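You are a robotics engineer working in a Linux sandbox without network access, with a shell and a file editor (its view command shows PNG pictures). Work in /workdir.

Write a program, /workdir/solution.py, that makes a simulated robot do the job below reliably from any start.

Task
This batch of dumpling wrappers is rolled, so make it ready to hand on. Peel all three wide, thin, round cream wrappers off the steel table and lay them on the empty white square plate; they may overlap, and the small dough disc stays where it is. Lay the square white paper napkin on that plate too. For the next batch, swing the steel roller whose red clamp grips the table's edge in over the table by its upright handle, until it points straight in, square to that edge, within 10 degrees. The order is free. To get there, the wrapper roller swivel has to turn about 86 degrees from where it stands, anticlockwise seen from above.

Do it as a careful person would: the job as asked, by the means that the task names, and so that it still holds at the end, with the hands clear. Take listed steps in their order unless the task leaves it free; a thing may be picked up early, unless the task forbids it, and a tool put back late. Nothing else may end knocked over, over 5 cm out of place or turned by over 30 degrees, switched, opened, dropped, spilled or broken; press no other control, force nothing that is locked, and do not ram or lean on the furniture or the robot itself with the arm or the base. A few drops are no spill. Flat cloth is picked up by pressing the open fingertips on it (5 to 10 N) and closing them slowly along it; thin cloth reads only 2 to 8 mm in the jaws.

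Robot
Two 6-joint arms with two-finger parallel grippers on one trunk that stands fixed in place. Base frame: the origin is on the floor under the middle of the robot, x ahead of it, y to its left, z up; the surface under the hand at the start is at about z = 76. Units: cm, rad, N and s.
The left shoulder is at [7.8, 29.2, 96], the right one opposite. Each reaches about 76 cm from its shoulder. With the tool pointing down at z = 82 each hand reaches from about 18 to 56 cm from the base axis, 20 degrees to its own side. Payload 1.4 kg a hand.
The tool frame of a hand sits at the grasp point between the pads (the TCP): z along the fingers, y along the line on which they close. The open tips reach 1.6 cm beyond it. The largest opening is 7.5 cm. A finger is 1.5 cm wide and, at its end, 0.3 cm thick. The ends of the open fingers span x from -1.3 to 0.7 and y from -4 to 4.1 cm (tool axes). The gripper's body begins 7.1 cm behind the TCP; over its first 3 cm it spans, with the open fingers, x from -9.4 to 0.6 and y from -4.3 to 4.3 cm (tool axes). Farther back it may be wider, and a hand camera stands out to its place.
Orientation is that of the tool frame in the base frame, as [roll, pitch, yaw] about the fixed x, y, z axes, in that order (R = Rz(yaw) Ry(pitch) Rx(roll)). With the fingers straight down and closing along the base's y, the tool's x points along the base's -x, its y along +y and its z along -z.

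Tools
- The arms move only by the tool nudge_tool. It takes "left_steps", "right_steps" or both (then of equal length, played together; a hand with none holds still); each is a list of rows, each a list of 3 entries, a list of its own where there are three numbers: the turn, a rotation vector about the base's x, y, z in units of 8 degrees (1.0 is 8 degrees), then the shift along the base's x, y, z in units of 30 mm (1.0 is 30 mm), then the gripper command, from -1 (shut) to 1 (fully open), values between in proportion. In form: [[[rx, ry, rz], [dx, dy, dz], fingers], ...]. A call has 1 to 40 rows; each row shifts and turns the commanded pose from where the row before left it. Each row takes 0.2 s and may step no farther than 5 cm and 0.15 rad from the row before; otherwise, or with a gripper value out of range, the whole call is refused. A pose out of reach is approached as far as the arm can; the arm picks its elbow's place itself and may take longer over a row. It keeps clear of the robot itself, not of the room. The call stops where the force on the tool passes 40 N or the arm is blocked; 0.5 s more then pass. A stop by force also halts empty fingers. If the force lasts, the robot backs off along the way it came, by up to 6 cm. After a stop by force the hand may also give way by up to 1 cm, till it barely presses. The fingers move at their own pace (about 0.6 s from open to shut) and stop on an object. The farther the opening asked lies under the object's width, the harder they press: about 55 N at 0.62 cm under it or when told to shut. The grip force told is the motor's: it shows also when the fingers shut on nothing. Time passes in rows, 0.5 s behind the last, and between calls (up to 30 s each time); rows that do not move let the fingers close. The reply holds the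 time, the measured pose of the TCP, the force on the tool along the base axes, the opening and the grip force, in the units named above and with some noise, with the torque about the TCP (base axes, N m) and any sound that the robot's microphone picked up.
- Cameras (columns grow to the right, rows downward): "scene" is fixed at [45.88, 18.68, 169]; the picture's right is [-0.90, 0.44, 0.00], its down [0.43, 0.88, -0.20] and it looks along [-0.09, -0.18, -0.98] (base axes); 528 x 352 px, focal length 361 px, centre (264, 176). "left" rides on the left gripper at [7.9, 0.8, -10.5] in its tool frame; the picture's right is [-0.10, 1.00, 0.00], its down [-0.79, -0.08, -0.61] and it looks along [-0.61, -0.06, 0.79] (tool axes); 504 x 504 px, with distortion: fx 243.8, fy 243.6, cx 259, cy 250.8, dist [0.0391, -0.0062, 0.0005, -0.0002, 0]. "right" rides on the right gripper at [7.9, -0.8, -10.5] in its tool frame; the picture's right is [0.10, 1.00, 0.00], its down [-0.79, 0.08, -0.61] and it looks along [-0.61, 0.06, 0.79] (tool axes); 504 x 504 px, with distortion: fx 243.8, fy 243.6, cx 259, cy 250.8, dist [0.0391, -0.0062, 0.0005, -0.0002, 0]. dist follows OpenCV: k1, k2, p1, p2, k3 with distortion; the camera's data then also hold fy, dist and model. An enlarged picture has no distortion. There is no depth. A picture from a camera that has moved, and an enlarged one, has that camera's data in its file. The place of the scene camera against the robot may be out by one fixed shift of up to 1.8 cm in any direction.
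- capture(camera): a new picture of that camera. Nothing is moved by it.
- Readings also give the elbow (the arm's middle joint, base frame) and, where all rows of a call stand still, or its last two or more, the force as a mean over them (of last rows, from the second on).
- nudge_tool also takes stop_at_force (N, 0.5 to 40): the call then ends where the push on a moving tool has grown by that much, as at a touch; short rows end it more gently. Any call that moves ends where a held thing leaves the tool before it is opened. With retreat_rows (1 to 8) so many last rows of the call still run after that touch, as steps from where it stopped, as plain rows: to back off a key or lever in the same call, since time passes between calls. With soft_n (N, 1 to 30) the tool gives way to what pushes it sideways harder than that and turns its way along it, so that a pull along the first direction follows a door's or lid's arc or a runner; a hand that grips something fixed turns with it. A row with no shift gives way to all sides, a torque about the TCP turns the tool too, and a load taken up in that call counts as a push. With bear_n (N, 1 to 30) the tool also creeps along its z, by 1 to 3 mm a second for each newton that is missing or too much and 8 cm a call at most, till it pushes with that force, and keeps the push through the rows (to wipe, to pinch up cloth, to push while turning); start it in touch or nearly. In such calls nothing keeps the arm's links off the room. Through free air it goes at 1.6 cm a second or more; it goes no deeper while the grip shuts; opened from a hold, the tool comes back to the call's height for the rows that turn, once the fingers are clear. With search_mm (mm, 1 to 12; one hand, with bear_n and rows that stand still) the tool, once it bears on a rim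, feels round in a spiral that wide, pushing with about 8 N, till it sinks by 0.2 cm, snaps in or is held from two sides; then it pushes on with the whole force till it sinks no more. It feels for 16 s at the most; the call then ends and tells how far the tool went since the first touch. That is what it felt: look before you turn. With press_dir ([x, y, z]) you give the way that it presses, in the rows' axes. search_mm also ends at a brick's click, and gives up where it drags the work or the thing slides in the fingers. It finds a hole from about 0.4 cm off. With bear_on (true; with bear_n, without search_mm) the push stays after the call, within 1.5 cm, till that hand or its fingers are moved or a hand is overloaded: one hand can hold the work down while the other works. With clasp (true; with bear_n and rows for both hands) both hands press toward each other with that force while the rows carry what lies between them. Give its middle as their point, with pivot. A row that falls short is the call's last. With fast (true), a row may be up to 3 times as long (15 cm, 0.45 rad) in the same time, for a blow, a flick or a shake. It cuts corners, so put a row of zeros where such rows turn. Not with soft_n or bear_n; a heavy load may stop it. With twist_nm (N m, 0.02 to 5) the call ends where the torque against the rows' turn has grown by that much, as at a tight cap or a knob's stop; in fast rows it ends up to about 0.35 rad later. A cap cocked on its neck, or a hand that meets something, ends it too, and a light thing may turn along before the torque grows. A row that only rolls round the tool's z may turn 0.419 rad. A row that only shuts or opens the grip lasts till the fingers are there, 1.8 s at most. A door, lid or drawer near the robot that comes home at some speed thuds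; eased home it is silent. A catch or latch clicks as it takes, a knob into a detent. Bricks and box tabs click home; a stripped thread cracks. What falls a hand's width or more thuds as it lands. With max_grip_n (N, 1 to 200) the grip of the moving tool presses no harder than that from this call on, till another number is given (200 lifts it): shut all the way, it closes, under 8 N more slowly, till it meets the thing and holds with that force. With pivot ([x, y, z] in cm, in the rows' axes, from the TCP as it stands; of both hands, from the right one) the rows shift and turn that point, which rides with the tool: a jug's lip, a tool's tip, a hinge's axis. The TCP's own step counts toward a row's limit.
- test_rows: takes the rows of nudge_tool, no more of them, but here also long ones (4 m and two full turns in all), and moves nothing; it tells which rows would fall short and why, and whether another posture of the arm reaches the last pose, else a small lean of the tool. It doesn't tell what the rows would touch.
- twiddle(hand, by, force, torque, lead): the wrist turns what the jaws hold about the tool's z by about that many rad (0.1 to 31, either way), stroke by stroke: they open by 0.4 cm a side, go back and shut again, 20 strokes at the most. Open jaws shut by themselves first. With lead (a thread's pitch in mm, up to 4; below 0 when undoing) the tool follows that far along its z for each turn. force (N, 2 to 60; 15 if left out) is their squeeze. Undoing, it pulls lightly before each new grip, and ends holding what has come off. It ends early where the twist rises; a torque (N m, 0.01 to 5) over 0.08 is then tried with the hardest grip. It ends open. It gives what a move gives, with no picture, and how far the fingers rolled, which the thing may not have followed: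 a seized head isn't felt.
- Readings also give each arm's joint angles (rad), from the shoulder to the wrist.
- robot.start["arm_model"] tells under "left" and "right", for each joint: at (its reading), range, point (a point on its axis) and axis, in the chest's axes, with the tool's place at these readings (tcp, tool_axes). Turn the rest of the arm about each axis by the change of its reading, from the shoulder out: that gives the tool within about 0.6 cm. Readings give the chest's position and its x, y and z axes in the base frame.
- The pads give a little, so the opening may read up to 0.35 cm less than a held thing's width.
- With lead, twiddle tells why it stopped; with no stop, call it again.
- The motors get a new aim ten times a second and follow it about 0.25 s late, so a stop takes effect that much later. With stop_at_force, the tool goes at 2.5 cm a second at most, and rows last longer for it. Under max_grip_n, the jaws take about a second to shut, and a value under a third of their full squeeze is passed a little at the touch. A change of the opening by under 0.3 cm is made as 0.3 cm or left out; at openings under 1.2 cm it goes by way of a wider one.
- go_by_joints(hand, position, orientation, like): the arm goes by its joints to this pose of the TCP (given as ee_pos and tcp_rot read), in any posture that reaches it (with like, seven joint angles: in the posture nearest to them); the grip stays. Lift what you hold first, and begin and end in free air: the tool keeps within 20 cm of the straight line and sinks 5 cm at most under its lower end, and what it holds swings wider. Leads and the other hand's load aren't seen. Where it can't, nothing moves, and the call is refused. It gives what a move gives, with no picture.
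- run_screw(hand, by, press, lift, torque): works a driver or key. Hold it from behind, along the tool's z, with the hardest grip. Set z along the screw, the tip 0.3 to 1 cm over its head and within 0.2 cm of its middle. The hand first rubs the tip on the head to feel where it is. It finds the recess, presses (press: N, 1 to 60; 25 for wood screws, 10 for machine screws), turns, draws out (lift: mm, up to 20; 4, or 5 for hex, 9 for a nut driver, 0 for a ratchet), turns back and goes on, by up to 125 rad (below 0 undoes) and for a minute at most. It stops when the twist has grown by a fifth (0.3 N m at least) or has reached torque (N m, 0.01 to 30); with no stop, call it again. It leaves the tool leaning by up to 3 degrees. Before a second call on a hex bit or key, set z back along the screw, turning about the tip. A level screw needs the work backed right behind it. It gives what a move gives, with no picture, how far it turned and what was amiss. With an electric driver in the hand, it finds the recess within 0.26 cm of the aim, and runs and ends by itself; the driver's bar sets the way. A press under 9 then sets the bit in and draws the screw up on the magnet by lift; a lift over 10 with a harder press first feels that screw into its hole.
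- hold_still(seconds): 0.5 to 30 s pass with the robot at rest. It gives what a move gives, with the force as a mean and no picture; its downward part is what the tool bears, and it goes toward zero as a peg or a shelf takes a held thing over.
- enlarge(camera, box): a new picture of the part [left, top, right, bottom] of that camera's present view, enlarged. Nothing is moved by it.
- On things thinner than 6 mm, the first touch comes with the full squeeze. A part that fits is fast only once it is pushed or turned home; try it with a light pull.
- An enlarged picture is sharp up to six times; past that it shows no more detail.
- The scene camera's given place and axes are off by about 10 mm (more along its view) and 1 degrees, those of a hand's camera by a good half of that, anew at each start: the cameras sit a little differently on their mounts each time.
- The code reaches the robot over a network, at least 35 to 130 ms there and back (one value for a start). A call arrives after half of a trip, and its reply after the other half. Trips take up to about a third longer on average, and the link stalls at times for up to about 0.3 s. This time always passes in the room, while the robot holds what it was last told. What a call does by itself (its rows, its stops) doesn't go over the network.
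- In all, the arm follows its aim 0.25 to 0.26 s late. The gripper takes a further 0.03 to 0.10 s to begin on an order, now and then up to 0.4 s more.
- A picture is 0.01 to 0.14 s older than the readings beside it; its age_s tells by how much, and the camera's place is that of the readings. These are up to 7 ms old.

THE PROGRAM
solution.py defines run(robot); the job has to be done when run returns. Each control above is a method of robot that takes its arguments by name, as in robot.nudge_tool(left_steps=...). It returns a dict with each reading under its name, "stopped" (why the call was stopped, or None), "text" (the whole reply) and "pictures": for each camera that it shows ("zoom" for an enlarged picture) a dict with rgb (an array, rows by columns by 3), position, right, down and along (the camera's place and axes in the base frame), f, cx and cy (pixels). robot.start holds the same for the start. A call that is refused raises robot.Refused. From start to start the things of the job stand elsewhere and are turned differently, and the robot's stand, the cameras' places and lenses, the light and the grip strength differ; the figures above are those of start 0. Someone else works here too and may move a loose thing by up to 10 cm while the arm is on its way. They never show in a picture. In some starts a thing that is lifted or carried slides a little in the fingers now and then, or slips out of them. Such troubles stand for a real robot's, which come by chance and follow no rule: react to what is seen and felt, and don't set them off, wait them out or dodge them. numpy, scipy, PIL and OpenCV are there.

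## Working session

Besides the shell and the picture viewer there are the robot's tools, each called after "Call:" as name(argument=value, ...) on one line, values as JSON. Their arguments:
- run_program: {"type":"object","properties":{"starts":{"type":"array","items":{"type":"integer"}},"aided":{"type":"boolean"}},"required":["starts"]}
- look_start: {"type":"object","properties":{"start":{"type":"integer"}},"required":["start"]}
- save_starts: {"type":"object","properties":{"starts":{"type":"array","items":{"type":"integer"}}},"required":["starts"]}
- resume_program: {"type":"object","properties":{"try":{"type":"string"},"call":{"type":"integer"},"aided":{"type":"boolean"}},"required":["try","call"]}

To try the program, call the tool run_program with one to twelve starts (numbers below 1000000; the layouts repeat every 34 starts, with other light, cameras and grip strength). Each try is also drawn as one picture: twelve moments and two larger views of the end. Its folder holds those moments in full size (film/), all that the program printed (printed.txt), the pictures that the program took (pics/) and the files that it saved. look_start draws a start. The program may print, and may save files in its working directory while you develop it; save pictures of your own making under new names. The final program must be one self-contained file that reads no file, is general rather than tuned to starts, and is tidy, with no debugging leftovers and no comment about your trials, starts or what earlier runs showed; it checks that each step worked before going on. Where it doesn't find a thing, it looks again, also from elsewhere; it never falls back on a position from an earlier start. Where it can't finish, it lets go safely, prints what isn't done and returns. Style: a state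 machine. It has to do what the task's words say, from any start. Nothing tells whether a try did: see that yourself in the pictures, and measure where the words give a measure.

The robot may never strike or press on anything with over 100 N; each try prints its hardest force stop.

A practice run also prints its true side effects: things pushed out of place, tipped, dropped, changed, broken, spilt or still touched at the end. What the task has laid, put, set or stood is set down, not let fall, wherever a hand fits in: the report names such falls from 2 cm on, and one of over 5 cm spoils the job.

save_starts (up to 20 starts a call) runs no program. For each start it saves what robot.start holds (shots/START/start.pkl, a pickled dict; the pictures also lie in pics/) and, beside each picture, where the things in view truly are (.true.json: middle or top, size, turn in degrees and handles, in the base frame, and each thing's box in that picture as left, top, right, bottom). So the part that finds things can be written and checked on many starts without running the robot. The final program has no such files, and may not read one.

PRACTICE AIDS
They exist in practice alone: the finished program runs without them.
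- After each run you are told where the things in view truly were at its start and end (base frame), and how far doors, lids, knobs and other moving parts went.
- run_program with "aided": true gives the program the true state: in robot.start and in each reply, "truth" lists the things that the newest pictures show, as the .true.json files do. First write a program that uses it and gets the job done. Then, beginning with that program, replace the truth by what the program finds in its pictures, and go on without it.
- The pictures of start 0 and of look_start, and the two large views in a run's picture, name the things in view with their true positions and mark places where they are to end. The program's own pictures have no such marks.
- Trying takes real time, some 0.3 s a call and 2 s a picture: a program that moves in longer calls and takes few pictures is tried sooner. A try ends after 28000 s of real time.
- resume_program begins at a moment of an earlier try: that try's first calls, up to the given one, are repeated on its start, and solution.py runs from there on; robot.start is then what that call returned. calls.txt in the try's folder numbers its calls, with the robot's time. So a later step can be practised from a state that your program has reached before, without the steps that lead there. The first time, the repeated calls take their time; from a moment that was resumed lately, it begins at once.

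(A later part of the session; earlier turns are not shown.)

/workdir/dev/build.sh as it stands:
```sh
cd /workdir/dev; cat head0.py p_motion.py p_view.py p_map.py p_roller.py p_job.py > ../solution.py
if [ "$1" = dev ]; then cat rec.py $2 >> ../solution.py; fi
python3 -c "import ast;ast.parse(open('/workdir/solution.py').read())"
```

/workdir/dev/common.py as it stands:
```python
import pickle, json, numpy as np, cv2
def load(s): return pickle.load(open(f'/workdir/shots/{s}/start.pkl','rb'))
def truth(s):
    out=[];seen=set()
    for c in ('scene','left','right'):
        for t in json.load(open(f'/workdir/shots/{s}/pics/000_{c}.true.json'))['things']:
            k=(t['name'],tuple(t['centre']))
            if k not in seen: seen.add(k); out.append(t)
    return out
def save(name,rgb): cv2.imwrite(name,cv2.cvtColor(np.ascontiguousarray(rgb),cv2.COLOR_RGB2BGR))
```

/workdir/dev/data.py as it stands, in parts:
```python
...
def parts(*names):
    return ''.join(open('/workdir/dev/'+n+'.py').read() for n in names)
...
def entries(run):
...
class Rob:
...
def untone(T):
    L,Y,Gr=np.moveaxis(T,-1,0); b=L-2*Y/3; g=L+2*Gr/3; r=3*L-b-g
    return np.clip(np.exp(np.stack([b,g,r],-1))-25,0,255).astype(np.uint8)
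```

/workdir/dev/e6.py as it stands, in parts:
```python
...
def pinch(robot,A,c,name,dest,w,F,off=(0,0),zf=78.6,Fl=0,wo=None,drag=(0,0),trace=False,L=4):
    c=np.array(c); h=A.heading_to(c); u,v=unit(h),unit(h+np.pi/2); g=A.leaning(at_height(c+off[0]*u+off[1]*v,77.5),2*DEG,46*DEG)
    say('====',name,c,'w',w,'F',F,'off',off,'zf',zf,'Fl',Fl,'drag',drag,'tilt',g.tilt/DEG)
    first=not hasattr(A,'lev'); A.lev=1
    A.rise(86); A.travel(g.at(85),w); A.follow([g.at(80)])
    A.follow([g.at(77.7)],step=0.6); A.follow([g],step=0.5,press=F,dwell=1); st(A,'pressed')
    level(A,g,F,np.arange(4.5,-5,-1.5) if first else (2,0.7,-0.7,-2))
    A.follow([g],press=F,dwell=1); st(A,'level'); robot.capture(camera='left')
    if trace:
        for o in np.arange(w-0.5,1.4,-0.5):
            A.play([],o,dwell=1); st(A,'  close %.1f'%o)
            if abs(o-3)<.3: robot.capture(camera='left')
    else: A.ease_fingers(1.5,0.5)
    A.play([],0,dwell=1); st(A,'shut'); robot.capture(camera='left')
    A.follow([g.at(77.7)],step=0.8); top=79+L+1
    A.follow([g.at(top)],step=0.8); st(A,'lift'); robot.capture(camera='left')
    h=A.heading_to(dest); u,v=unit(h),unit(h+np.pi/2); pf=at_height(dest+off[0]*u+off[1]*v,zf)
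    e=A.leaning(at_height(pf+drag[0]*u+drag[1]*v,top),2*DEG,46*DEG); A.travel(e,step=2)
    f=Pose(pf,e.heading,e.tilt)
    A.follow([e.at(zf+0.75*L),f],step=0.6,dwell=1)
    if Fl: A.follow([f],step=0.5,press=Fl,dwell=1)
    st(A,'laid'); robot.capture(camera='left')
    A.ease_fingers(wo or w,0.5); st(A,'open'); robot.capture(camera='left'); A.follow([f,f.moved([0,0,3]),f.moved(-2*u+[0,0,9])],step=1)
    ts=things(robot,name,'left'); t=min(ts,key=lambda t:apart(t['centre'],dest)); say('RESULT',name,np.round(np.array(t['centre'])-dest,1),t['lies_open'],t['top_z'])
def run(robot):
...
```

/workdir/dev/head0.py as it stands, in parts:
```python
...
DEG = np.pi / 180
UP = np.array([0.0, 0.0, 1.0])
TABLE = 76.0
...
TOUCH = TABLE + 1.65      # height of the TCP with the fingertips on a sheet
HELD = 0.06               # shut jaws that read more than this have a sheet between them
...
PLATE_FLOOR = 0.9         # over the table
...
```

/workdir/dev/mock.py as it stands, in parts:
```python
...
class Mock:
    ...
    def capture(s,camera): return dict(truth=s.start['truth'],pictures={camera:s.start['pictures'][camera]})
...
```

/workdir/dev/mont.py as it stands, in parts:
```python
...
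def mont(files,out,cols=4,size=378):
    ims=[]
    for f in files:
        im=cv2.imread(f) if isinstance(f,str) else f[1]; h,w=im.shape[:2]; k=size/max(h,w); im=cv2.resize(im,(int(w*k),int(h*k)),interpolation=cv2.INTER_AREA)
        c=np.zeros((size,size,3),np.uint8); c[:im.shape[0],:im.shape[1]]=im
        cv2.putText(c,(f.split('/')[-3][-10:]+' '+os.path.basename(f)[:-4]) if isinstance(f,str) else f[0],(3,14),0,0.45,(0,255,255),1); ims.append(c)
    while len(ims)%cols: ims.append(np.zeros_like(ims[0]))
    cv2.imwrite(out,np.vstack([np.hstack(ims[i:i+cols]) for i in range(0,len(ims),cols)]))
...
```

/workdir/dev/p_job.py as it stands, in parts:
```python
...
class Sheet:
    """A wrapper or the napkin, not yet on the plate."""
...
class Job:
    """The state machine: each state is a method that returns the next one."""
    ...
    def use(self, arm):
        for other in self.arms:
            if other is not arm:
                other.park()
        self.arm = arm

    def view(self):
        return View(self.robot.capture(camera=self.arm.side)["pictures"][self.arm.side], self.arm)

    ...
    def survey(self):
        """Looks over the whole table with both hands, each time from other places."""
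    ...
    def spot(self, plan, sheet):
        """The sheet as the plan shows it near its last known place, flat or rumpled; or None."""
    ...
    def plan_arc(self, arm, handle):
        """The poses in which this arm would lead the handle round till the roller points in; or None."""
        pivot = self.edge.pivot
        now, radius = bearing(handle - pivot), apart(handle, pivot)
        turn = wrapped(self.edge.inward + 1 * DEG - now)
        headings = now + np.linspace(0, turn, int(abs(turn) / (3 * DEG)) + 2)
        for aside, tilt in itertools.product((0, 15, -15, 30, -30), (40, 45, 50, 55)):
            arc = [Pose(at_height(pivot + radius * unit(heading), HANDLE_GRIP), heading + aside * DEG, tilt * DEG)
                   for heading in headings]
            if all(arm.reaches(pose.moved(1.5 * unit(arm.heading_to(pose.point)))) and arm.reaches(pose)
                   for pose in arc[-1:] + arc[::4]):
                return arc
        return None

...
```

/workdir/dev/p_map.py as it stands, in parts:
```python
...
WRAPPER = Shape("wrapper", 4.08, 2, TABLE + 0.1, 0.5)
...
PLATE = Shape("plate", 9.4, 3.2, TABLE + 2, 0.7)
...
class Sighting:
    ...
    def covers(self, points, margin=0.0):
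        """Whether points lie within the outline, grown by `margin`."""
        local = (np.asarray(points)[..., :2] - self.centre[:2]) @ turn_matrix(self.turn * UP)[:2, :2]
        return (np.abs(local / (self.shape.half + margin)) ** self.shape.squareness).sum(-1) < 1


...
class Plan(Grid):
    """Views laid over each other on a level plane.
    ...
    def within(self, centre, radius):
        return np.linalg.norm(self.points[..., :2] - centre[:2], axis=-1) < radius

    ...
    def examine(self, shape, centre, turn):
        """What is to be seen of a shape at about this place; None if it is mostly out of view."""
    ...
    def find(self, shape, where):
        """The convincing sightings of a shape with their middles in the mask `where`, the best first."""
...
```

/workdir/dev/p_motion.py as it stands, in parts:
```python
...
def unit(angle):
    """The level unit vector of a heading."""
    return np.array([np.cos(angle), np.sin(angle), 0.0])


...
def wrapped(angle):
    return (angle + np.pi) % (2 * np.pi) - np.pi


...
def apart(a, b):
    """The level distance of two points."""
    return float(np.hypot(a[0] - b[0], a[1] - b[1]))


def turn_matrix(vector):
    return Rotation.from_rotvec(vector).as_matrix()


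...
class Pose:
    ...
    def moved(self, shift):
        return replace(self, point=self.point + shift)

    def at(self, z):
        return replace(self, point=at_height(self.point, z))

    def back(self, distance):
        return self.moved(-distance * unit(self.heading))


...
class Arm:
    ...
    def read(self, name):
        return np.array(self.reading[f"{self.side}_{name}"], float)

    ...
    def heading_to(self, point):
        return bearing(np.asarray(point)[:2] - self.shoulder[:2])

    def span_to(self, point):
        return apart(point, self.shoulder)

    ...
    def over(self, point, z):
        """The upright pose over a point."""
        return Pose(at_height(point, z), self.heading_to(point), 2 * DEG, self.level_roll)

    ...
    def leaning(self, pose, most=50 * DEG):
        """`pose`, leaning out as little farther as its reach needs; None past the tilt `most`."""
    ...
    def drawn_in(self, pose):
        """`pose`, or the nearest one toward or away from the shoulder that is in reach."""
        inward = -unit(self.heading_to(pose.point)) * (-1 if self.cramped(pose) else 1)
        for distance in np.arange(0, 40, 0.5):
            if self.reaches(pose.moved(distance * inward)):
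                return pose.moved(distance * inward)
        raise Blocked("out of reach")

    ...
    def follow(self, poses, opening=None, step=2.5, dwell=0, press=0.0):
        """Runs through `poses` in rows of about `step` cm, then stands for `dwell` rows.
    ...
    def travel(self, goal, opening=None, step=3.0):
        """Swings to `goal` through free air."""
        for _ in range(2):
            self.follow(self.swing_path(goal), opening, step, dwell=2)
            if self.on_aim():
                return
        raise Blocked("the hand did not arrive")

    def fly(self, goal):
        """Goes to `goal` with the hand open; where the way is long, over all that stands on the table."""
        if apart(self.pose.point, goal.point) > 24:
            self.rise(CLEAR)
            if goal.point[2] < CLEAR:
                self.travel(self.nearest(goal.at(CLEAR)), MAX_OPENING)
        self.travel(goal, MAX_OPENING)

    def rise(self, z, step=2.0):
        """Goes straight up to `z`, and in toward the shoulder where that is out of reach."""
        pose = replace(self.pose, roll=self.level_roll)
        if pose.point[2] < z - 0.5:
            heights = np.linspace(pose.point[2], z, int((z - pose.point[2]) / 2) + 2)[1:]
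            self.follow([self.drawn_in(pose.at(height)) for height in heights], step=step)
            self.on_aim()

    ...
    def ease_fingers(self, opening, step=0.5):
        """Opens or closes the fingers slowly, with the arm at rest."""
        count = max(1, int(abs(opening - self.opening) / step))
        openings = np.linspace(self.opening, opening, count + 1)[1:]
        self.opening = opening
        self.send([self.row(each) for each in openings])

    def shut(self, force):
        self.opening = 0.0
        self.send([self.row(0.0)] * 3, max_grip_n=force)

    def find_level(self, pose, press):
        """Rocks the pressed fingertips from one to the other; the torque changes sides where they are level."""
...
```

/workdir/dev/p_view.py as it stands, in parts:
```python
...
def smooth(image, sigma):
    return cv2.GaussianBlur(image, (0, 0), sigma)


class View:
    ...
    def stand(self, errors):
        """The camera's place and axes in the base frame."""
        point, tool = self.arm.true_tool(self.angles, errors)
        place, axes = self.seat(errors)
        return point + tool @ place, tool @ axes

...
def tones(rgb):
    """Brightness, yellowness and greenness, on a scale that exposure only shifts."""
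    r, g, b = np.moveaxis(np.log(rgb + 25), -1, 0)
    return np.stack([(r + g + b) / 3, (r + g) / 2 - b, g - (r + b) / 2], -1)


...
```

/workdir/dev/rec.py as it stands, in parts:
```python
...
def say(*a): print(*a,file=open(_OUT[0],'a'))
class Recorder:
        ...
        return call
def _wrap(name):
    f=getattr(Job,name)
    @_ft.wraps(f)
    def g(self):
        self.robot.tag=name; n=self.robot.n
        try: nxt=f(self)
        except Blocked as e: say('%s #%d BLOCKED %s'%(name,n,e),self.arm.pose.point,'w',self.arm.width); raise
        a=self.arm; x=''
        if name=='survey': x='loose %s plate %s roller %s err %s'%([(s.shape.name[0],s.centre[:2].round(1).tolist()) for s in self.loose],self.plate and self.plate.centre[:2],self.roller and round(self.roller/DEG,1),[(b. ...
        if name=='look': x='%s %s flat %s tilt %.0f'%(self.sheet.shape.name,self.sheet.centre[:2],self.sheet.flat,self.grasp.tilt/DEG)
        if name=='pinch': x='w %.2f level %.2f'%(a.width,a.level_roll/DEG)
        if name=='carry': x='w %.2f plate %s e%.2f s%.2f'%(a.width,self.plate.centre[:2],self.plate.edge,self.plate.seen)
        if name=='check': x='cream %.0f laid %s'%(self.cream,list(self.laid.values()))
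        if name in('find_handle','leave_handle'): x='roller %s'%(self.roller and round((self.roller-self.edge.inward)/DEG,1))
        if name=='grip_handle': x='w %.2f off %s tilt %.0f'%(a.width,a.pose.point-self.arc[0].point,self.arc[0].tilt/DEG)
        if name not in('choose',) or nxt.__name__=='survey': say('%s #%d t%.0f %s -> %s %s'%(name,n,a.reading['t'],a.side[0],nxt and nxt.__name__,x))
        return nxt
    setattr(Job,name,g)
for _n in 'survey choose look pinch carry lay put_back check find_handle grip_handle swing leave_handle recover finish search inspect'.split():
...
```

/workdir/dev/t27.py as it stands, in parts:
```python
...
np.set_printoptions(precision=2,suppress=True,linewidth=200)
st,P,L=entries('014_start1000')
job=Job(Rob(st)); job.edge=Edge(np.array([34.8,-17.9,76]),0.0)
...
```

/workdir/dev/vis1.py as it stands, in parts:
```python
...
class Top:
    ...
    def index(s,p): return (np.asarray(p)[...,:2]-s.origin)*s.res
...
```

```bash
cd /workdir; python3 - <<'E'
p='dev/p_job.py'; s=open(p).read()
s=s.replace("turn = wrapped(self.edge.inward + 1 * DEG - now)","turn = wrapped(self.edge.inward - now)\n        turn += np.sign(turn) * 4 * DEG  # the soft arm stops short by about as much")
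open(p,'w').write(s)
p='dev/rec.py'; s=open(p).read()
s=s.replace("def _wrap(name):","""_ROBOT=[None]; _FIRST=[None]
class _P(_pk.Pickler):
    def reducer_override(s,o):
        G=globals()
        if isinstance(o,type) and G.get(o.__name__) is o: return eval,(o.__name__,)
        if isinstance(o,Recorder): return eval,('_ROBOT[0]',)
        if isinstance(o,Shape): return eval,([k for k,v in G.items() if v is o][0],)
        return NotImplemented
def dump(o,f): _P(open(f,'wb')).dump(o)
def snapshot(job,nxt):
    import os; os.makedirs('jobs',exist_ok=True); big={k:v for k,v in job.__dict__.items() if isinstance(v,Plan) and v.points.size>3e5}
    for k,v in big.items():
        if not os.path.exists('jobs/%s.pkl'%k): dump(v,'jobs/%s.pkl'%k)
    for a in job.arms: a.reading={k:v for k,v in a.reading.items() if k!='pictures'}
    dump(({k:v for k,v in job.__dict__.items() if k not in big},list(big),nxt),'jobs/%d.pkl'%job.robot.n)
def restore(robot,run,n):
    rec=Recorder(robot) if not isinstance(robot,Recorder) else robot; rec.n=n; _ROBOT[0]=rec; d='/workdir/runs/%s/jobs/'%run
    state,big,nxt=_pk.load(open(d+'%d.pkl'%n,'rb')); job=Job.__new__(Job); job.__dict__.update(state)
    for k in big: setattr(job,k,_pk.load(open(d+k+'.pkl','rb')))
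    return job,nxt
def _wrap(name):""")
s=s.replace("        return nxt\n","        snapshot(self,nxt and nxt.__name__)\n        return nxt\n")
open(p,'w').write(s)
E
cat > dev/x1.py <<'E'

def near_truth(job,name,p,cam=None):
    r=job.robot.capture(camera=cam or job.arm.side); T=[t for t in r['truth'] if name in t['name']]
    return min(T,key=lambda t:apart(t['centre'],p)) if T else None
def cycle(job,c,dest,zs,aside,opening,press,level,drag,above,end_press=0,short=0,name='finished',half=4.08,tilt=2):
    arm=job.arm
    g=arm.leaning(replace(arm.over(c,TOUCH+zs[0]),tilt=tilt*DEG)); g=g.back(np.sin(g.tilt)+short); L=unit(g.heading+np.pi/2); g=g.moved(aside*L)
    arm.travel(arm.drawn_in(g.moved(4*UP)),opening); arm.follow([g.moved(1.5*UP)],step=1.2); arm.follow([g],step=0.6); arm.follow([g],step=0.5,press=press,dwell=1)
    if level: g=arm.find_level(g,press)
    arm.ease_fingers(1.5); arm.shut(200); w=arm.width
    hang=half+abs(aside)-opening/2; zc=TOUCH+2+hang+1
    arm.follow([g],step=0.8)
    if w<=HELD:
        arm.ease_fingers(2); 
        try: arm.rise(TOUCH+4)
        except Blocked: arm.rise(TOUCH+4)
        return 'miss'
    arm.rise(zc,step=1.0)
    d=arm.leaning(replace(arm.over(dest,TOUCH+zs[1]),tilt=tilt*DEG)); d=d.back(np.sin(d.tilt)+short); L=unit(d.heading+np.pi/2)*np.sign(aside); d=d.moved(abs(aside)*L)
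    s=d.moved(-drag*L+(hang+0.3)*UP)
    arm.travel(arm.drawn_in(s.at(zc)),step=2); job.robot.capture(camera=arm.side)
    arm.follow([arm.drawn_in(s),d.moved(above*UP)],step=0.6,dwell=1)
    if end_press: arm.follow([d],step=.5,press=end_press,dwell=1)
    job.robot.capture(camera=arm.side)
    arm.ease_fingers(max(opening,3.0))
    arm.rise(d.point[2]+6,step=1.0)
    arm.travel(arm.drawn_in(d.at(TABLE+13).moved(-abs(aside)*L)),7.5)
    return 'w%.2f'%w
def run(robot):
    job=Job(Recorder(robot)); job.survey(); arm=job.arms[0]; job.use(arm)
    W=sorted((s.centre for s in job.loose if s.shape is WRAPPER),key=lambda c:arm.span_to(c))
    V=[dict(aside=2,opening=2.5,drag=5.5,above=1.0),dict(aside=-2,opening=2.5,drag=5.5,above=.5),dict(aside=1.5,opening=3.5,drag=5,above=1.0),dict(aside=-2.3,opening=2,drag=6,above=1.0)]
    for i,c in enumerate(W):
        arm.fly(arm.drawn_in(arm.leaning(arm.over(c,TOUCH)).at(TABLE+13))); f=job.spot(Plan([job.view()],c,22,WRAPPER.z),Sheet(WRAPPER,c)); t=near_truth(job,'finished',c)
        off=f.centre-t['centre']; say('wrapper',c,'off',off)
        for k in range(4):
            v=V[(k+i)%4]; res=cycle(job,np.array(t['centre'])+off,c,(0,0),press=8,level=k==0,**v)
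            t=near_truth(job,'finished',c); say('RES',v,res,'open',t['lies_open'],'shift',turn_matrix(arm.heading_to(c)*UP).T@(t['centre']+off-c),'top',t['top_z'])
            if t['lies_open']<.88: break
E
sh dev/build.sh dev x1.py
```

```text
(no output)
```

Call:
run_program(starts=[1000], aided=true)

```text
start 1000: the program crashed; ended at 68 s after 38 calls; force stops 0; side effects: none; picture: runs/016_start1000/film.png
truly, at the start (base frame, cm): finished dumpling wrapper middle [59.0, 26.0, 76.1], its own corners [[56.2, 28.9, 76.1], [56.2, 23.3, 76.1], [61.9, 23.0, 76.1], [61.8, 28.7, 76.1]], 100% lying open; plate of wrappers middle [44.3, 7.7, 77.0], turned -75.0 degrees; finished dumpling wrapper middle [47.0, 26.0, 76.1], its own corners [[44.1, 28.9, 76.1], [44.2, 23.2, 76.1], [50.0, 23.0, 76.1], [49.9, 28.9, 76.1]], 100% lying open; finished dumpling wrapper middle [65.0, 14.0, 76.1], its own corners [[62.2, 17.0, 76.1], [61.9, 11.1, 76.1], [68.1, 11.5, 76.1], [68.0, 16.8, 76.1]], 100% lying open; paper napkin middle [65.0, -3.0, 76.1], its own corners [[58.9, 0.5, 76.0], [60.9, -8.7, 76.0], [70.5, -6.9, 76.0], [68.7, 2.4, 76.1]], 100% lying open; wrapper roller swivel middle [37.6, -17.1, 78.1], turned to 0.0 degrees (shut 0.0, open 360.0); wrapper roller middle [39.0, -30.6, 78.0], turned to 0.0 degrees (shut 0.0, open 360.0); wrapper roller handle middle [40.8, -43.0, 81.7], turned to -0.0 degrees (shut 0.0, open 30.0); dough disc middle [45.0, -9.0, 76.5]; dough piece middle [70.2, -22.9, 77.2]; dough piece middle [71.5, -20.3, 77.3]; dough piece middle [75.8, -21.7, 77.1]; dough piece middle [74.9, -16.8, 77.2]; dough piece middle [77.2, -27.4, 77.2]; dough piece middle [77.9, -23.8, 77.1]; dough piece middle [78.2, -14.8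, 77.3]
truly, at the end (base frame, cm): finished dumpling wrapper middle [59.0, 26.0, 76.1], its own corners [[56.2, 28.9, 76.1], [56.2, 23.3, 76.1], [61.9, 23.0, 76.1], [61.8, 28.7, 76.1]], 100% lying open; plate of wrappers middle [44.3, 7.7, 77.0], turned -75.0 degrees; finished dumpling wrapper middle [47.0, 26.0, 76.1], its own corners [[44.1, 28.9, 76.1], [44.2, 23.2, 76.1], [50.0, 23.0, 76.1], [49.9, 28.9, 76.1]], 100% lying open; finished dumpling wrapper middle [65.0, 14.0, 76.1], its own corners [[62.2, 17.0, 76.1], [61.9, 11.1, 76.1], [68.1, 11.5, 76.1], [68.0, 16.8, 76.1]], 100% lying open; paper napkin middle [65.0, -3.0, 76.1], its own corners [[58.9, 0.5, 76.0], [60.9, -8.7, 76.0], [70.5, -6.9, 76.0], [68.7, 2.4, 76.1]], 100% lying open; wrapper roller swivel middle [37.6, -17.1, 78.1], turned to 0.0 degrees (shut 0.0, open 360.0); wrapper roller handle middle [40.8, -43.0, 81.7], turned to -0.0 degrees (shut 0.0, open 30.0); wrapper roller middle [39.0, -30.6, 78.0], turned to 0.0 degrees (shut 0.0, open 360.0); dough piece middle [77.0, 15.8, 77.1]; dough piece middle [78.3, 18.7, 77.2]; dough piece middle [80.0, 15.0, 77.2]; dough disc middle [45.0, -9.0, 76.5]; dough piece middle [80.3, 7.1, 77.3]; dough piece middle [84.2, 8.9, 77.3]
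truly, parts that move: wrapper roller swivel turns from 0 (shut) to 360 (open) degrees: 0 at the start, 0 to 0 on the way, 0 at the end; wrapper roller turns from 0 (shut) to 360 (open) degrees: 0 at the start, 0 to 0 on the way, 0 at the end; wrapper roller handle turns from 0 (shut) to 30 (open) degrees: -0 at the start, -0 to -0 on the way, -0 at the end
Traceback (most recent call last):
  File "solution.py", line 1303, in run
    off=f.centre-t['centre']; say('wrapper',c,'off',off)
        ^^^^^^^^
AttributeError: 'NoneType' object has no attribute 'centre'
```

```bash
cd /workdir; grep -v "^   " runs/016_start1000/out.txt | cut -c1-230; ls runs/016_start1000/pics | grep png | tail -n +20 | tr '\n' ' '
```

```text
survey #0 t58 l -> choose loose [('w', [47.5, 26.6]), ('w', [65.3, 14.2]), ('w', [59.5, 26.3]), ('n', [64.9, -2.9])] plate [44.51  8.06] roller -89.4 err [array([ 0.4,  0.8, -0.7, -2.7, -0.8,  3. ]), array([-0.1,  0.2, -0.8,  3.9,
048_left.png 049_left.png 
```

```bash
cd /workdir; cat > dev/off.py <<'E'
import sys; sys.path.insert(0,'/workdir/dev')
from data import *
import mont
def boot(G):
    exec(parts('head0','p_motion','p_view','p_map','p_roller','p_job','rec'),G)
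def job_at(G,run,n):
    class R:
        Refused=Exception; start={}
    rec=G['Recorder'].__new__(G['Recorder']); rec.__dict__.update(r=None,n=n,tag='')
    return G['restore'](rec,run,n)[0]
def views_of(G,run,arms):
    st,P,L=entries(run); V={}; keep=[a.reading for a in arms]
    for p in P:
        for a in arms:
            if a.side==p['cam']: a.reading=p['r']; v=G['View'](p['pic'],a); v.tag=p['tag']; v.truth=p['truth']; V[int(os.path.basename(p['file']).split('_')[0])]=v
    for a,r in zip(arms,keep): a.reading=r
    return V
def calibrated(G,run):
    st,P,L=entries(run); arms=[G['Arm'](Rob(st),s) for s in('left','right')]; V=views_of(G,run,arms)
    G['calibrate'](arms,list(V.values())[:16])
    for v in V.values(): v.position,v.axes=v.stand(v.arm.errors)
    return arms,V
def shown(G,plan,size=400):
    a=untone(plan.tones)*plan.seen[...,None]; e=np.clip(np.abs(plan.edges)*255,0,255).astype(np.uint8)
    return [x[::-1,::-1].copy() for x in (a.astype(np.uint8),np.dstack([e]*3))]
E
cat dev/mont.py; cat > dev/t28.py <<'E'
from off import *
boot(globals())
job=job_at(globals(),'016_start1000',35); V=views_of(globals(),'016_start1000',job.arms); print(list(V))
v=V[max(V)]
c=np.array([47.5,26.6,76.1]); plan=Plan([v],c,22,WRAPPER.z); print(plan.examine(WRAPPER,c,0))
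mont.mont([('pic',v.rgb[...,::-1].astype(np.uint8))]+[('p',x) for x in shown(globals(),plan)],'/workdir/dev/v.png',3,400)
E
cd dev; python3 t28.py
```

```text
import sys,cv2,numpy as np,glob,os
def mont(files,out,cols=4,size=378):
    ims=[]
    for f in files:
        im=cv2.imread(f) if isinstance(f,str) else f[1]; h,w=im.shape[:2]; k=size/max(h,w); im=cv2.resize(im,(int(w*k),int(h*k)),interpolation=cv2.INTER_AREA)
        c=np.zeros((size,size,3),np.uint8); c[:im.shape[0],:im.shape[1]]=im
        cv2.putText(c,(f.split('/')[-3][-10:]+' '+os.path.basename(f)[:-4]) if isinstance(f,str) else f[0],(3,14),0,0.45,(0,255,255),1); ims.append(c)
    while len(ims)%cols: ims.append(np.zeros_like(ims[0]))
    cv2.imwrite(out,np.vstack([np.hstack(ims[i:i+cols]) for i in range(0,len(ims),cols)]))
if __name__=='__main__': mont(sys.argv[3:],'/workdir/dev/v.png',int(sys.argv[1]),int(sys.argv[2]))
[5, 8, 10, 13, 15, 18, 20, 23, 27, 30, 32, 35, 37, 40, 42, 45, 48, 49]
Sighting(shape=Shape(name='wrapper', half=4.08, squareness=2, z=76.1, slack=0.5), centre=array([47.4 , 26.69, 76.1 ]), turn=0, seen=np.float64(1.0), edge=np.float64(0.9638041823169128), weakest=np.float64(0.9400677215741685), rough=np.float64(0.18656095271843112), yellow=np.float64(0.07324486439950617))
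```

View /workdir/dev/v.png

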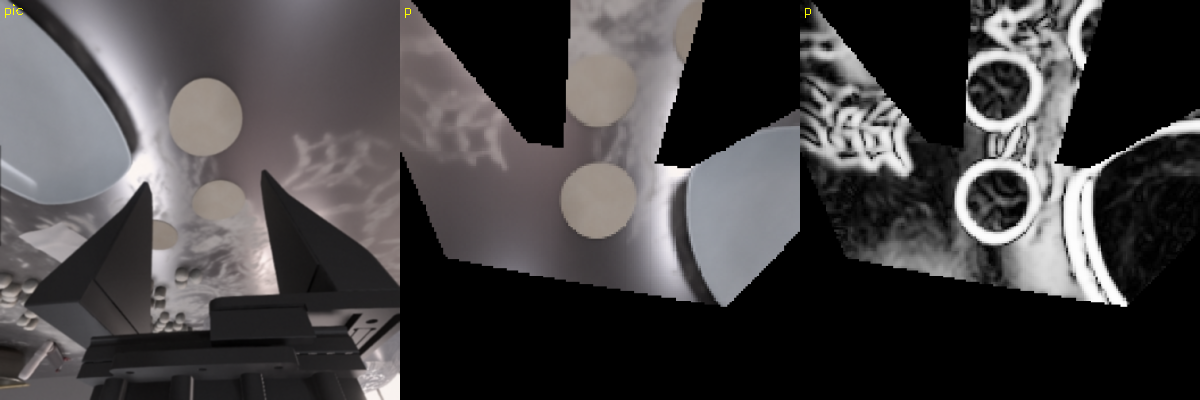

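```bash
cd /workdir; python3 - <<'E'
p='dev/x1.py'; s=open(p).read()
s=s.replace("job=Job(Recorder(robot)); job.survey(); arm","job,_=restore(robot,'016_start1000',35); arm")
s=s.replace("    V=[","    job.loose=[]\n    V=[")
open(p,'w').write(s)
E
sh dev/build.sh dev x1.py
```

```text
(no output)
```

Call:
resume_program(try="runs/016_start1000", call=35, aided=true)

```text
start 1000: the program ran to its end; ended at 175 s after 81 calls; force stops 0; side effects: none; picture: runs/017_start1000/film.png
truly, at the start (base frame, cm): finished dumpling wrapper middle [59.0, 26.0, 76.1], its own corners [[56.2, 28.9, 76.1], [56.2, 23.3, 76.1], [61.9, 23.0, 76.1], [61.8, 28.7, 76.1]], 100% lying open; plate of wrappers middle [44.3, 7.7, 77.0], turned -75.0 degrees; finished dumpling wrapper middle [47.0, 26.0, 76.1], its own corners [[44.1, 28.9, 76.1], [44.2, 23.2, 76.1], [50.0, 23.0, 76.1], [49.9, 28.9, 76.1]], 100% lying open; finished dumpling wrapper middle [65.0, 14.0, 76.1], its own corners [[62.2, 17.0, 76.1], [61.9, 11.1, 76.1], [68.1, 11.5, 76.1], [68.0, 16.8, 76.1]], 100% lying open; paper napkin middle [65.0, -3.0, 76.1], its own corners [[58.9, 0.5, 76.0], [60.9, -8.7, 76.0], [70.5, -6.9, 76.0], [68.7, 2.4, 76.1]], 100% lying open; wrapper roller swivel middle [37.6, -17.1, 78.1], turned to 0.0 degrees (shut 0.0, open 360.0); wrapper roller middle [39.0, -30.6, 78.0], turned to 0.0 degrees (shut 0.0, open 360.0); wrapper roller handle middle [40.8, -43.0, 81.7], turned to -0.0 degrees (shut 0.0, open 30.0); dough disc middle [45.0, -9.0, 76.5]; dough piece middle [70.2, -22.9, 77.2]; dough piece middle [71.5, -20.3, 77.3]; dough piece middle [75.8, -21.7, 77.1]; dough piece middle [74.9, -16.8, 77.2]; dough piece middle [77.2, -27.4, 77.2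]; dough piece middle [77.9, -23.8, 77.1]; dough piece middle [78.2, -14.8, 77.3]
truly, at the end (base frame, cm): plate of wrappers middle [44.3, 7.7, 77.0], turned -75.0 degrees; finished dumpling wrapper middle [47.1, 26.5, 76.5], its own corners [[44.8, 29.6, 76.6], [44.3, 24.4, 76.1], [50.1, 24.0, 76.1], [49.5, 27.9, 76.3]], 84% lying open; finished dumpling wrapper middle [65.4, 15.0, 76.5], its own corners [[63.0, 17.6, 76.8], [63.6, 15.7, 76.1], [67.6, 11.5, 76.8], [68.4, 16.3, 76.1]], 76% lying open; paper napkin middle [65.0, -3.0, 76.1], its own corners [[58.9, 0.5, 76.0], [60.9, -8.7, 76.0], [70.5, -6.9, 76.0], [68.7, 2.4, 76.1]], 100% lying open; wrapper roller swivel middle [37.6, -17.1, 78.1], turned to 0.0 degrees (shut 0.0, open 360.0); dough piece middle [72.9, 4.9, 77.2]; dough piece middle [77.0, 15.8, 77.1]; dough piece middle [78.3, 18.7, 77.2]; dough piece middle [80.0, 15.0, 77.2]; dough piece middle [78.2, 4.6, 77.2]; dough piece middle [80.3, 7.1, 77.3]; wrapper roller handle middle [40.8, -43.0, 81.7], turned to -0.0 degrees (shut 0.0, open 30.0); dough piece middle [76.1, -1.9, 77.2]; dough piece middle [82.9, 6.0, 77.1]; dough piece middle [84.2, 8.9, 77.3]; dough piece middle [79.1, -0.1, 77.2]
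truly, parts that move: wrapper roller swivel turns from 0 (shut) to 360 (open) degrees: 0 at the start, 0 to 0 on the way, 0 at the end; wrapper roller turns from 0 (shut) to 360 (open) degrees: 0 at the start, 0 to 0 on the way, 0 at the end; wrapper roller handle turns from 0 (shut) to 30 (open) degrees: -0 at the start, -0 to -0 on the way, -0 at the end
```

```bash
cd /workdir; d=$(ls -d runs/* | tail -1); echo $d; grep -v "^   " $d/out.txt | cut -c1-230; ls $d/pics | grep png | tr '\n' ' '
```

```text
runs/017_start1000
wrapper [47.49 26.59 76.1 ] off [0.38 0.73 0.  ]
RES {'aside': 2, 'opening': 2.5, 'drag': 5.5, 'above': 1.0} w0.20 open 0.84 shift [-0.06  0.64  0.4 ] top 77.8
wrapper [59.5  26.33 76.1 ] off [0.5 0.6 0. ]
RES {'aside': -2, 'opening': 2.5, 'drag': 5.5, 'above': 0.5} w0.20 open 0.87 shift [ 0.03 -0.53  0.3 ] top 77.7
wrapper [65.31 14.22 76.1 ] off [0.73 0.16 0.  ]
RES {'aside': 1.5, 'opening': 3.5, 'drag': 5, 'above': 1.0} w0.26 open 0.76 shift [0.55 1.12 0.4 ] top 77.7
046_left.png 048_left.png 049_left.png 072_left.png 074_left.png 079_left.png 082_left.png 083_left.png 104_left.png 107_left.png 111_left.png 114_left.png 115_left.png 136_left.png 138_left.png 143_left.png 
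```

```bash
cd /workdir; P=/workdir/runs/017_start1000/pics; cat > dev/crop.py <<'E'
import sys,cv2; sys.path.insert(0,'/workdir/dev'); import mont,os
cols,size=int(sys.argv[1]),int(sys.argv[2])
mont.mont([(os.path.basename(f)[:-4],cv2.imread(f)[40:300,125:385]) for f in sys.argv[3:]],'/workdir/dev/v.png',cols,size)
E
python3 dev/crop.py 3 260 $P/{072,074,079,104,107,111,136,138,143}_left.png
```

```text
(no output)
```

View /workdir/dev/v.png

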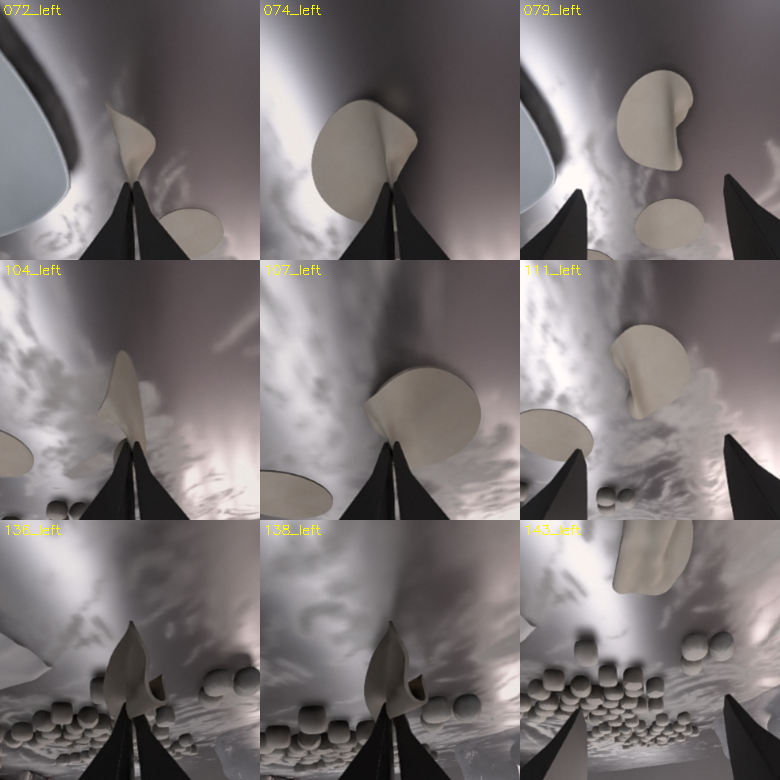

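```bash
cd /workdir; grep "cmd" runs/017_start1000/out.txt | head -24 | awk '{printf "%s/%s ", $4,$6} END {print ""}'; python3 - <<'E'
p='dev/x1.py'; s=open(p).read()
s=s.replace("""    if end_press: arm.follow([d],step=.5,press=end_press,dwell=1)
    job.robot.capture(camera=arm.side)
    arm.ease_fingers(max(opening,3.0))
""","""    if end_press:
        d=replace(d,roll=d.roll-np.sign(aside)*bias*DEG); arm.follow([d],step=.5,press=end_press,dwell=1)
    job.robot.capture(camera=arm.side)
    if end_press:
        for o in (1.2,2,2.8,3.6): arm.follow([d.moved(o/2*L)],o,press=end_press)
        d=d.moved(1.8*L); arm.follow([d],step=.5)
    else: arm.ease_fingers(max(opening,3.0))
""").replace("end_press=0,","end_press=0,bias=1.5,")
s=s[:s.index('def run(')]
open(p,'w').write(s)
open('dev/x2.py','w').write('''
def run(robot):
    job,_=restore(robot,'016_start1000',35); arm=job.arms[0]; job.use(arm)
    W=sorted((s.centre for s in job.loose if s.shape is WRAPPER),key=lambda c:-arm.span_to(c)); job.loose=[]; P=job.plate.centre; L=unit(arm.heading_to(P)+np.pi/2)
    V=[dict(aside=2.2,opening=2.2,drag=6,above=.6,end_press=2),dict(aside=2.2,opening=2.2,drag=6,above=1.6)]
    for i,c in enumerate(W):
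        arm.fly(arm.drawn_in(arm.leaning(arm.over(c,TOUCH)).at(TABLE+11))); f=job.spot(Plan([job.view()],c,22,WRAPPER.z),Sheet(WRAPPER,c)); t=near_truth(job,'finished',c)
        off=f.centre-t['centre']; say('wrapper',c,'off',off)
        for v,dest,z in ((V[0],c,0),(V[1],P+L*2*(i-1),PLATE_FLOOR+.15*i)):
          for k in range(3):
            res=cycle(job,np.array(t['centre'])+off,dest,(0,z),press=8,level=k>0,**v)
            t=near_truth(job,'finished',c if res=='miss' else dest); say('RES',v,res,'open',t['lies_open'],'shift',turn_matrix(arm.heading_to(c)*UP).T@(t['centre']+off-dest),'top',t['top_z'])
            if res!='miss': break
''')
E
sh dev/build.sh dev "x1.py x2.py"
```

```text
2.37/-0.14 1.97/-0.10 0.95/-0.07 -0.01/0.05 -0.90/0.13 -2.09/0.19 3.01/-0.14 1.98/-0.12 1.10/-0.05 0.35/0.04 -0.57/0.14 -1.37/0.16 2.66/-0.28 2.16/-0.17 1.14/-0.08 0.26/0.06 -0.52/0.18 -1.23/0.22 
```

Call:
resume_program(try="runs/016_start1000", call=35, aided=true)

```text
start 1000: the program ran to its end; ended at 324 s after 158 calls; force stops 0; side effects: none; picture: runs/018_start1000/film.png
truly, at the start (base frame, cm): finished dumpling wrapper middle [59.0, 26.0, 76.1], its own corners [[56.2, 28.9, 76.1], [56.2, 23.3, 76.1], [61.9, 23.0, 76.1], [61.8, 28.7, 76.1]], 100% lying open; plate of wrappers middle [44.3, 7.7, 77.0], turned -75.0 degrees; finished dumpling wrapper middle [47.0, 26.0, 76.1], its own corners [[44.1, 28.9, 76.1], [44.2, 23.2, 76.1], [50.0, 23.0, 76.1], [49.9, 28.9, 76.1]], 100% lying open; finished dumpling wrapper middle [65.0, 14.0, 76.1], its own corners [[62.2, 17.0, 76.1], [61.9, 11.1, 76.1], [68.1, 11.5, 76.1], [68.0, 16.8, 76.1]], 100% lying open; paper napkin middle [65.0, -3.0, 76.1], its own corners [[58.9, 0.5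, 76.0], [60.9, -8.7, 76.0], [70.5, -6.9, 76.0], [68.7, 2.4, 76.1]], 100% lying open; wrapper roller swivel middle [37.6, -17.1, 78.1], turned to 0.0 degrees (shut 0.0, open 360.0); wrapper roller middle [39.0, -30.6, 78.0], turned to 0.0 degrees (shut 0.0, open 360.0); wrapper roller handle middle [40.8, -43.0, 81.7], turned to -0.0 degrees (shut 0.0, open 30.0); dough disc middle [45.0, -9.0, 76.5]; dough piece middle [70.2, -22.9, 77.2]; dough piece middle [71.5, -20.3, 77.3]; dough piece middle [75.8, -21.7, 77.1]; dough piece middle [74.9, -16.8, 77.2]; dough piece middle [77.2, -27.4, 77.2]; dough piece middle [77.9, -23.8, 77.1]; dough piece middle [78.2, -14.8, 77.3]
truly, at the end (base frame, cm): finished dumpling wrapper middle [43.7, 7.7, 77.4], its own corners [[43.6, 11.1, 77.3], [40.0, 8.0, 77.0], [44.9, 5.4, 77.0], [47.2, 7.3, 77.8]], 77% lying open; plate of wrappers middle [44.3, 7.7, 77.0], turned -75.0 degrees; finished dumpling wrapper middle [45.5, 9.9, 77.7], its own corners [[43.9, 13.5, 77.4], [42.4, 8.2, 77.5], [47.9, 6.6, 77.7], [47.6, 11.0, 76.9]], 90% lying open; finished dumpling wrapper middle [43.2, 7.9, 77.0], its own corners [[43.2, 11.9, 77.1], [39.0, 7.9, 76.9], [43.8, 4.0, 76.9], [47.1, 7.9, 77.3]], 100% lying open; paper napkin middle [65.0, -3.0, 76.1], its own corners [[58.9, 0.5, 76.0], [60.9, -8.7, 76.0], [70.5, -6.9, 76.0], [68.7, 2.4, 76.1]], 100% lying open; wrapper roller swivel middle [37.6, -17.1, 78.1], turned to 0.0 degrees (shut 0.0, open 360.0); dough disc middle [45.0, -9.0, 76.5]; wrapper roller handle middle [40.8, -43.0, 81.7], turned to -0.0 degrees (shut 0.0, open 30.0); wrapper roller middle [39.0, -30.6, 78.0], turned to 0.0 degrees (shut 0.0, open 360.0); dough piece middle [72.9, 4.9, 77.2]; dough piece middle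 [76.1, -1.9, 77.2]; dough piece middle [78.2, 4.6, 77.2]; dough piece middle [79.1, -0.1, 77.2]; dough piece middle [77.3, -5.4, 77.2]; dough piece middle [82.9, 6.0, 77.1]; dough piece middle [82.6, 3.0, 77.1]
truly, parts that move: wrapper roller swivel turns from 0 (shut) to 360 (open) degrees: 0 at the start, 0 to 0 on the way, 0 at the end; wrapper roller turns from 0 (shut) to 360 (open) degrees: 0 at the start, 0 to 0 on the way, 0 at the end; wrapper roller handle turns from 0 (shut) to 30 (open) degrees: -0 at the start, -0 to -0 on the way, -0 at the end
```

```bash
cd /workdir; d=$(ls -d runs/* | tail -1); echo $d; grep -v "^   " $d/out.txt | cut -c1-230; ls $d/pics | grep png | tr '\n' ' '
```

```text
runs/018_start1000
wrapper [65.31 14.22 76.1 ] off [0.78 0.38 0.  ]
RES {'aside': 2.2, 'opening': 2.2, 'drag': 6, 'above': 0.6, 'end_press': 2} w0.17 open 1.0 shift [-0.33  3.08  0.  ] top 76.7
RES {'aside': 2.2, 'opening': 2.2, 'drag': 6, 'above': 1.6} w0.23 open 1.0 shift [-0.13  1.89 -1.  ] top 77.8
wrapper [59.5  26.33 76.1 ] off [0.5  0.56 0.  ]
RES {'aside': 2.2, 'opening': 2.2, 'drag': 6, 'above': 0.6, 'end_press': 2} miss open 1.0 shift [0.53 0.96 0.  ] top 76.2
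RES {'aside': 2.2, 'opening': 2.2, 'drag': 6, 'above': 0.6, 'end_press': 2} w0.20 open 0.61 shift [-0.99  4.17  0.3 ] top 77.3
RES {'aside': 2.2, 'opening': 2.2, 'drag': 6, 'above': 1.6} w0.17 open 0.77 shift [-0.43  0.17 -0.4 ] top 78.7
wrapper [47.49 26.59 76.1 ] off [0.38 0.66 0.  ]
RES {'aside': 2.2, 'opening': 2.2, 'drag': 6, 'above': 0.6, 'end_press': 2} w0.23 open 1.0 shift [-0.41  2.45  0.1 ] top 76.6
RES {'aside': 2.2, 'opening': 2.2, 'drag': 6, 'above': 1.6} miss open 1.0 shift [ 0.38 19.56 -1.9 ] top 76.4
RES {'aside': 2.2, 'opening': 2.2, 'drag': 6, 'above': 1.6} w0.26 open 0.9 shift [ 0.31  0.8  -0.3 ] top 78.9
047_left.png 050_left.png 051_left.png 064_left.png 068_left.png 078_left.png 091_left.png 093_left.png 098_left.png 103_left.png 104_left.png 116_left.png 137_left.png 141_left.png 150_left.png 161_left.png 164_left.png 168_left.png 170_left.png 171_left.png 183_left.png 186_left.png 195_left.png 206_left.png 226_left.png 228_left.png 232_left.png 
```

```bash
cd /workdir
cat > dev/t29.py <<'E'
from off import *
boot(globals())
import pickle
out=[]; C={}
for run,pc in (('014_start1000',(44.5,8.05)),('015_start1022',(49.6,15.1)),('015_start1038',(23.2,50.4)),('015_start1040',(48.8,11.2))):
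    arms,V=calibrated(globals(),run); C[run]=[a.errors.values for a in arms]
    for k,v in V.items():
        if v.tag!='check': continue
        pc=np.array([*pc[:2],78]); rim=Plan([v],pc,27,PLATE.z); f=rim.find(PLATE,rim.within(pc,15))
        plan=Plan([v],pc,11,TABLE+PLATE_FLOOR,8); pl=f[0] if f else pl
        y=smooth(plan.tones[...,1],1.5); dish=plan.seen&pl.covers(plan.points,-1); base=np.percentile(y[dish],15)
        print(run,k,'edge %.2f'%(f[0].edge if f else 0),'base %.3f'%base,np.histogram(y[dish]-base,np.arange(-.04,.34,.02))[0]//64)
        out+= [('%s %d'%(run[-4:],k),shown(globals(),plan)[0]),('y',cv2.applyColorMap(np.clip((y-base+.03)*900,0,255).astype(np.uint8),cv2.COLORMAP_TURBO)[::-1,::-1].copy())]
pickle.dump(C,open('cal2.pkl','wb'))
mont.mont(out,'/workdir/dev/v.png',8,176)
E
cd dev; python3 t29.py
```

```text
014_start1000 81 edge 0.90 base -0.055 [  0  36 153   7   2   2   2   2  16  20   0   0   0   0   0   0   0   0]
014_start1000 116 edge 0.89 base -0.053 [  0  36 131   7   3   2   3   3  20  31   1   0   0   0   0   0   0   0]
014_start1000 172 edge 0.89 base -0.053 [  0  36 106   7   3   3   3   4  29  43   2   0   0   0   0   0   0   0]
014_start1000 208 edge 0.96 base -0.047 [ 0 37 79 12 51 22  5  5 14 20  2  0  0  0  0  0  0  0]
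015_start1022 81 edge 0.85 base -0.159 [  0  35 138  15  10   2   2   2  20  10   0   0   0   0   0   0   0   0]
015_start1022 116 edge 0.85 base -0.159 [  0  35 112  16  11   3   3   4  24  24   3   0   0   0   0   0   0   0]
015_start1022 149 edge 0.84 base -0.154 [ 0 36 85 16 10  4  4  8 50 22  1  0  0  0  0  0  0  0]
015_start1022 174 edge 0.85 base -0.152 [ 0 36 36 24 55 13  8 11 43 11  0  0  0  0  0  0  0  0]
015_start1038 81 edge 0.90 base -0.090 [  0  37 149   4   2   2   2   3  37  11   0   0   0   0   0   0   0   0]
015_start1038 139 edge 0.92 base -0.090 [  0  37 142   4   2   2   2   3  27  27   1   0   0   0   0   0   0   0]
015_start1038 194 edge 0.89 base -0.089 [  0  37 121   5   3   3   3   4  38  30   3   0   0   0   0   0   0   0]
015_start1038 218 edge 0.92 base -0.090 [  0  37 100   7  78  13   3   3   7   0   0   0   0   0   0   0   0   0]
015_start1040 80 edge 0.80 base 0.037 [ 7 27 79 64  4  2  2  2 11 21 13  0  0  0  0  0  0  0]
015_start1040 114 edge 0.82 base 0.043 [ 0 35 92 42  3  2  2  2  6 25 17  3  0  0  0  0  0  0]
015_start1040 147 edge 0.79 base 0.041 [ 2 32 62 40  5  3  3  3 11 37 19  8  2  0  0  0  0  0]
```

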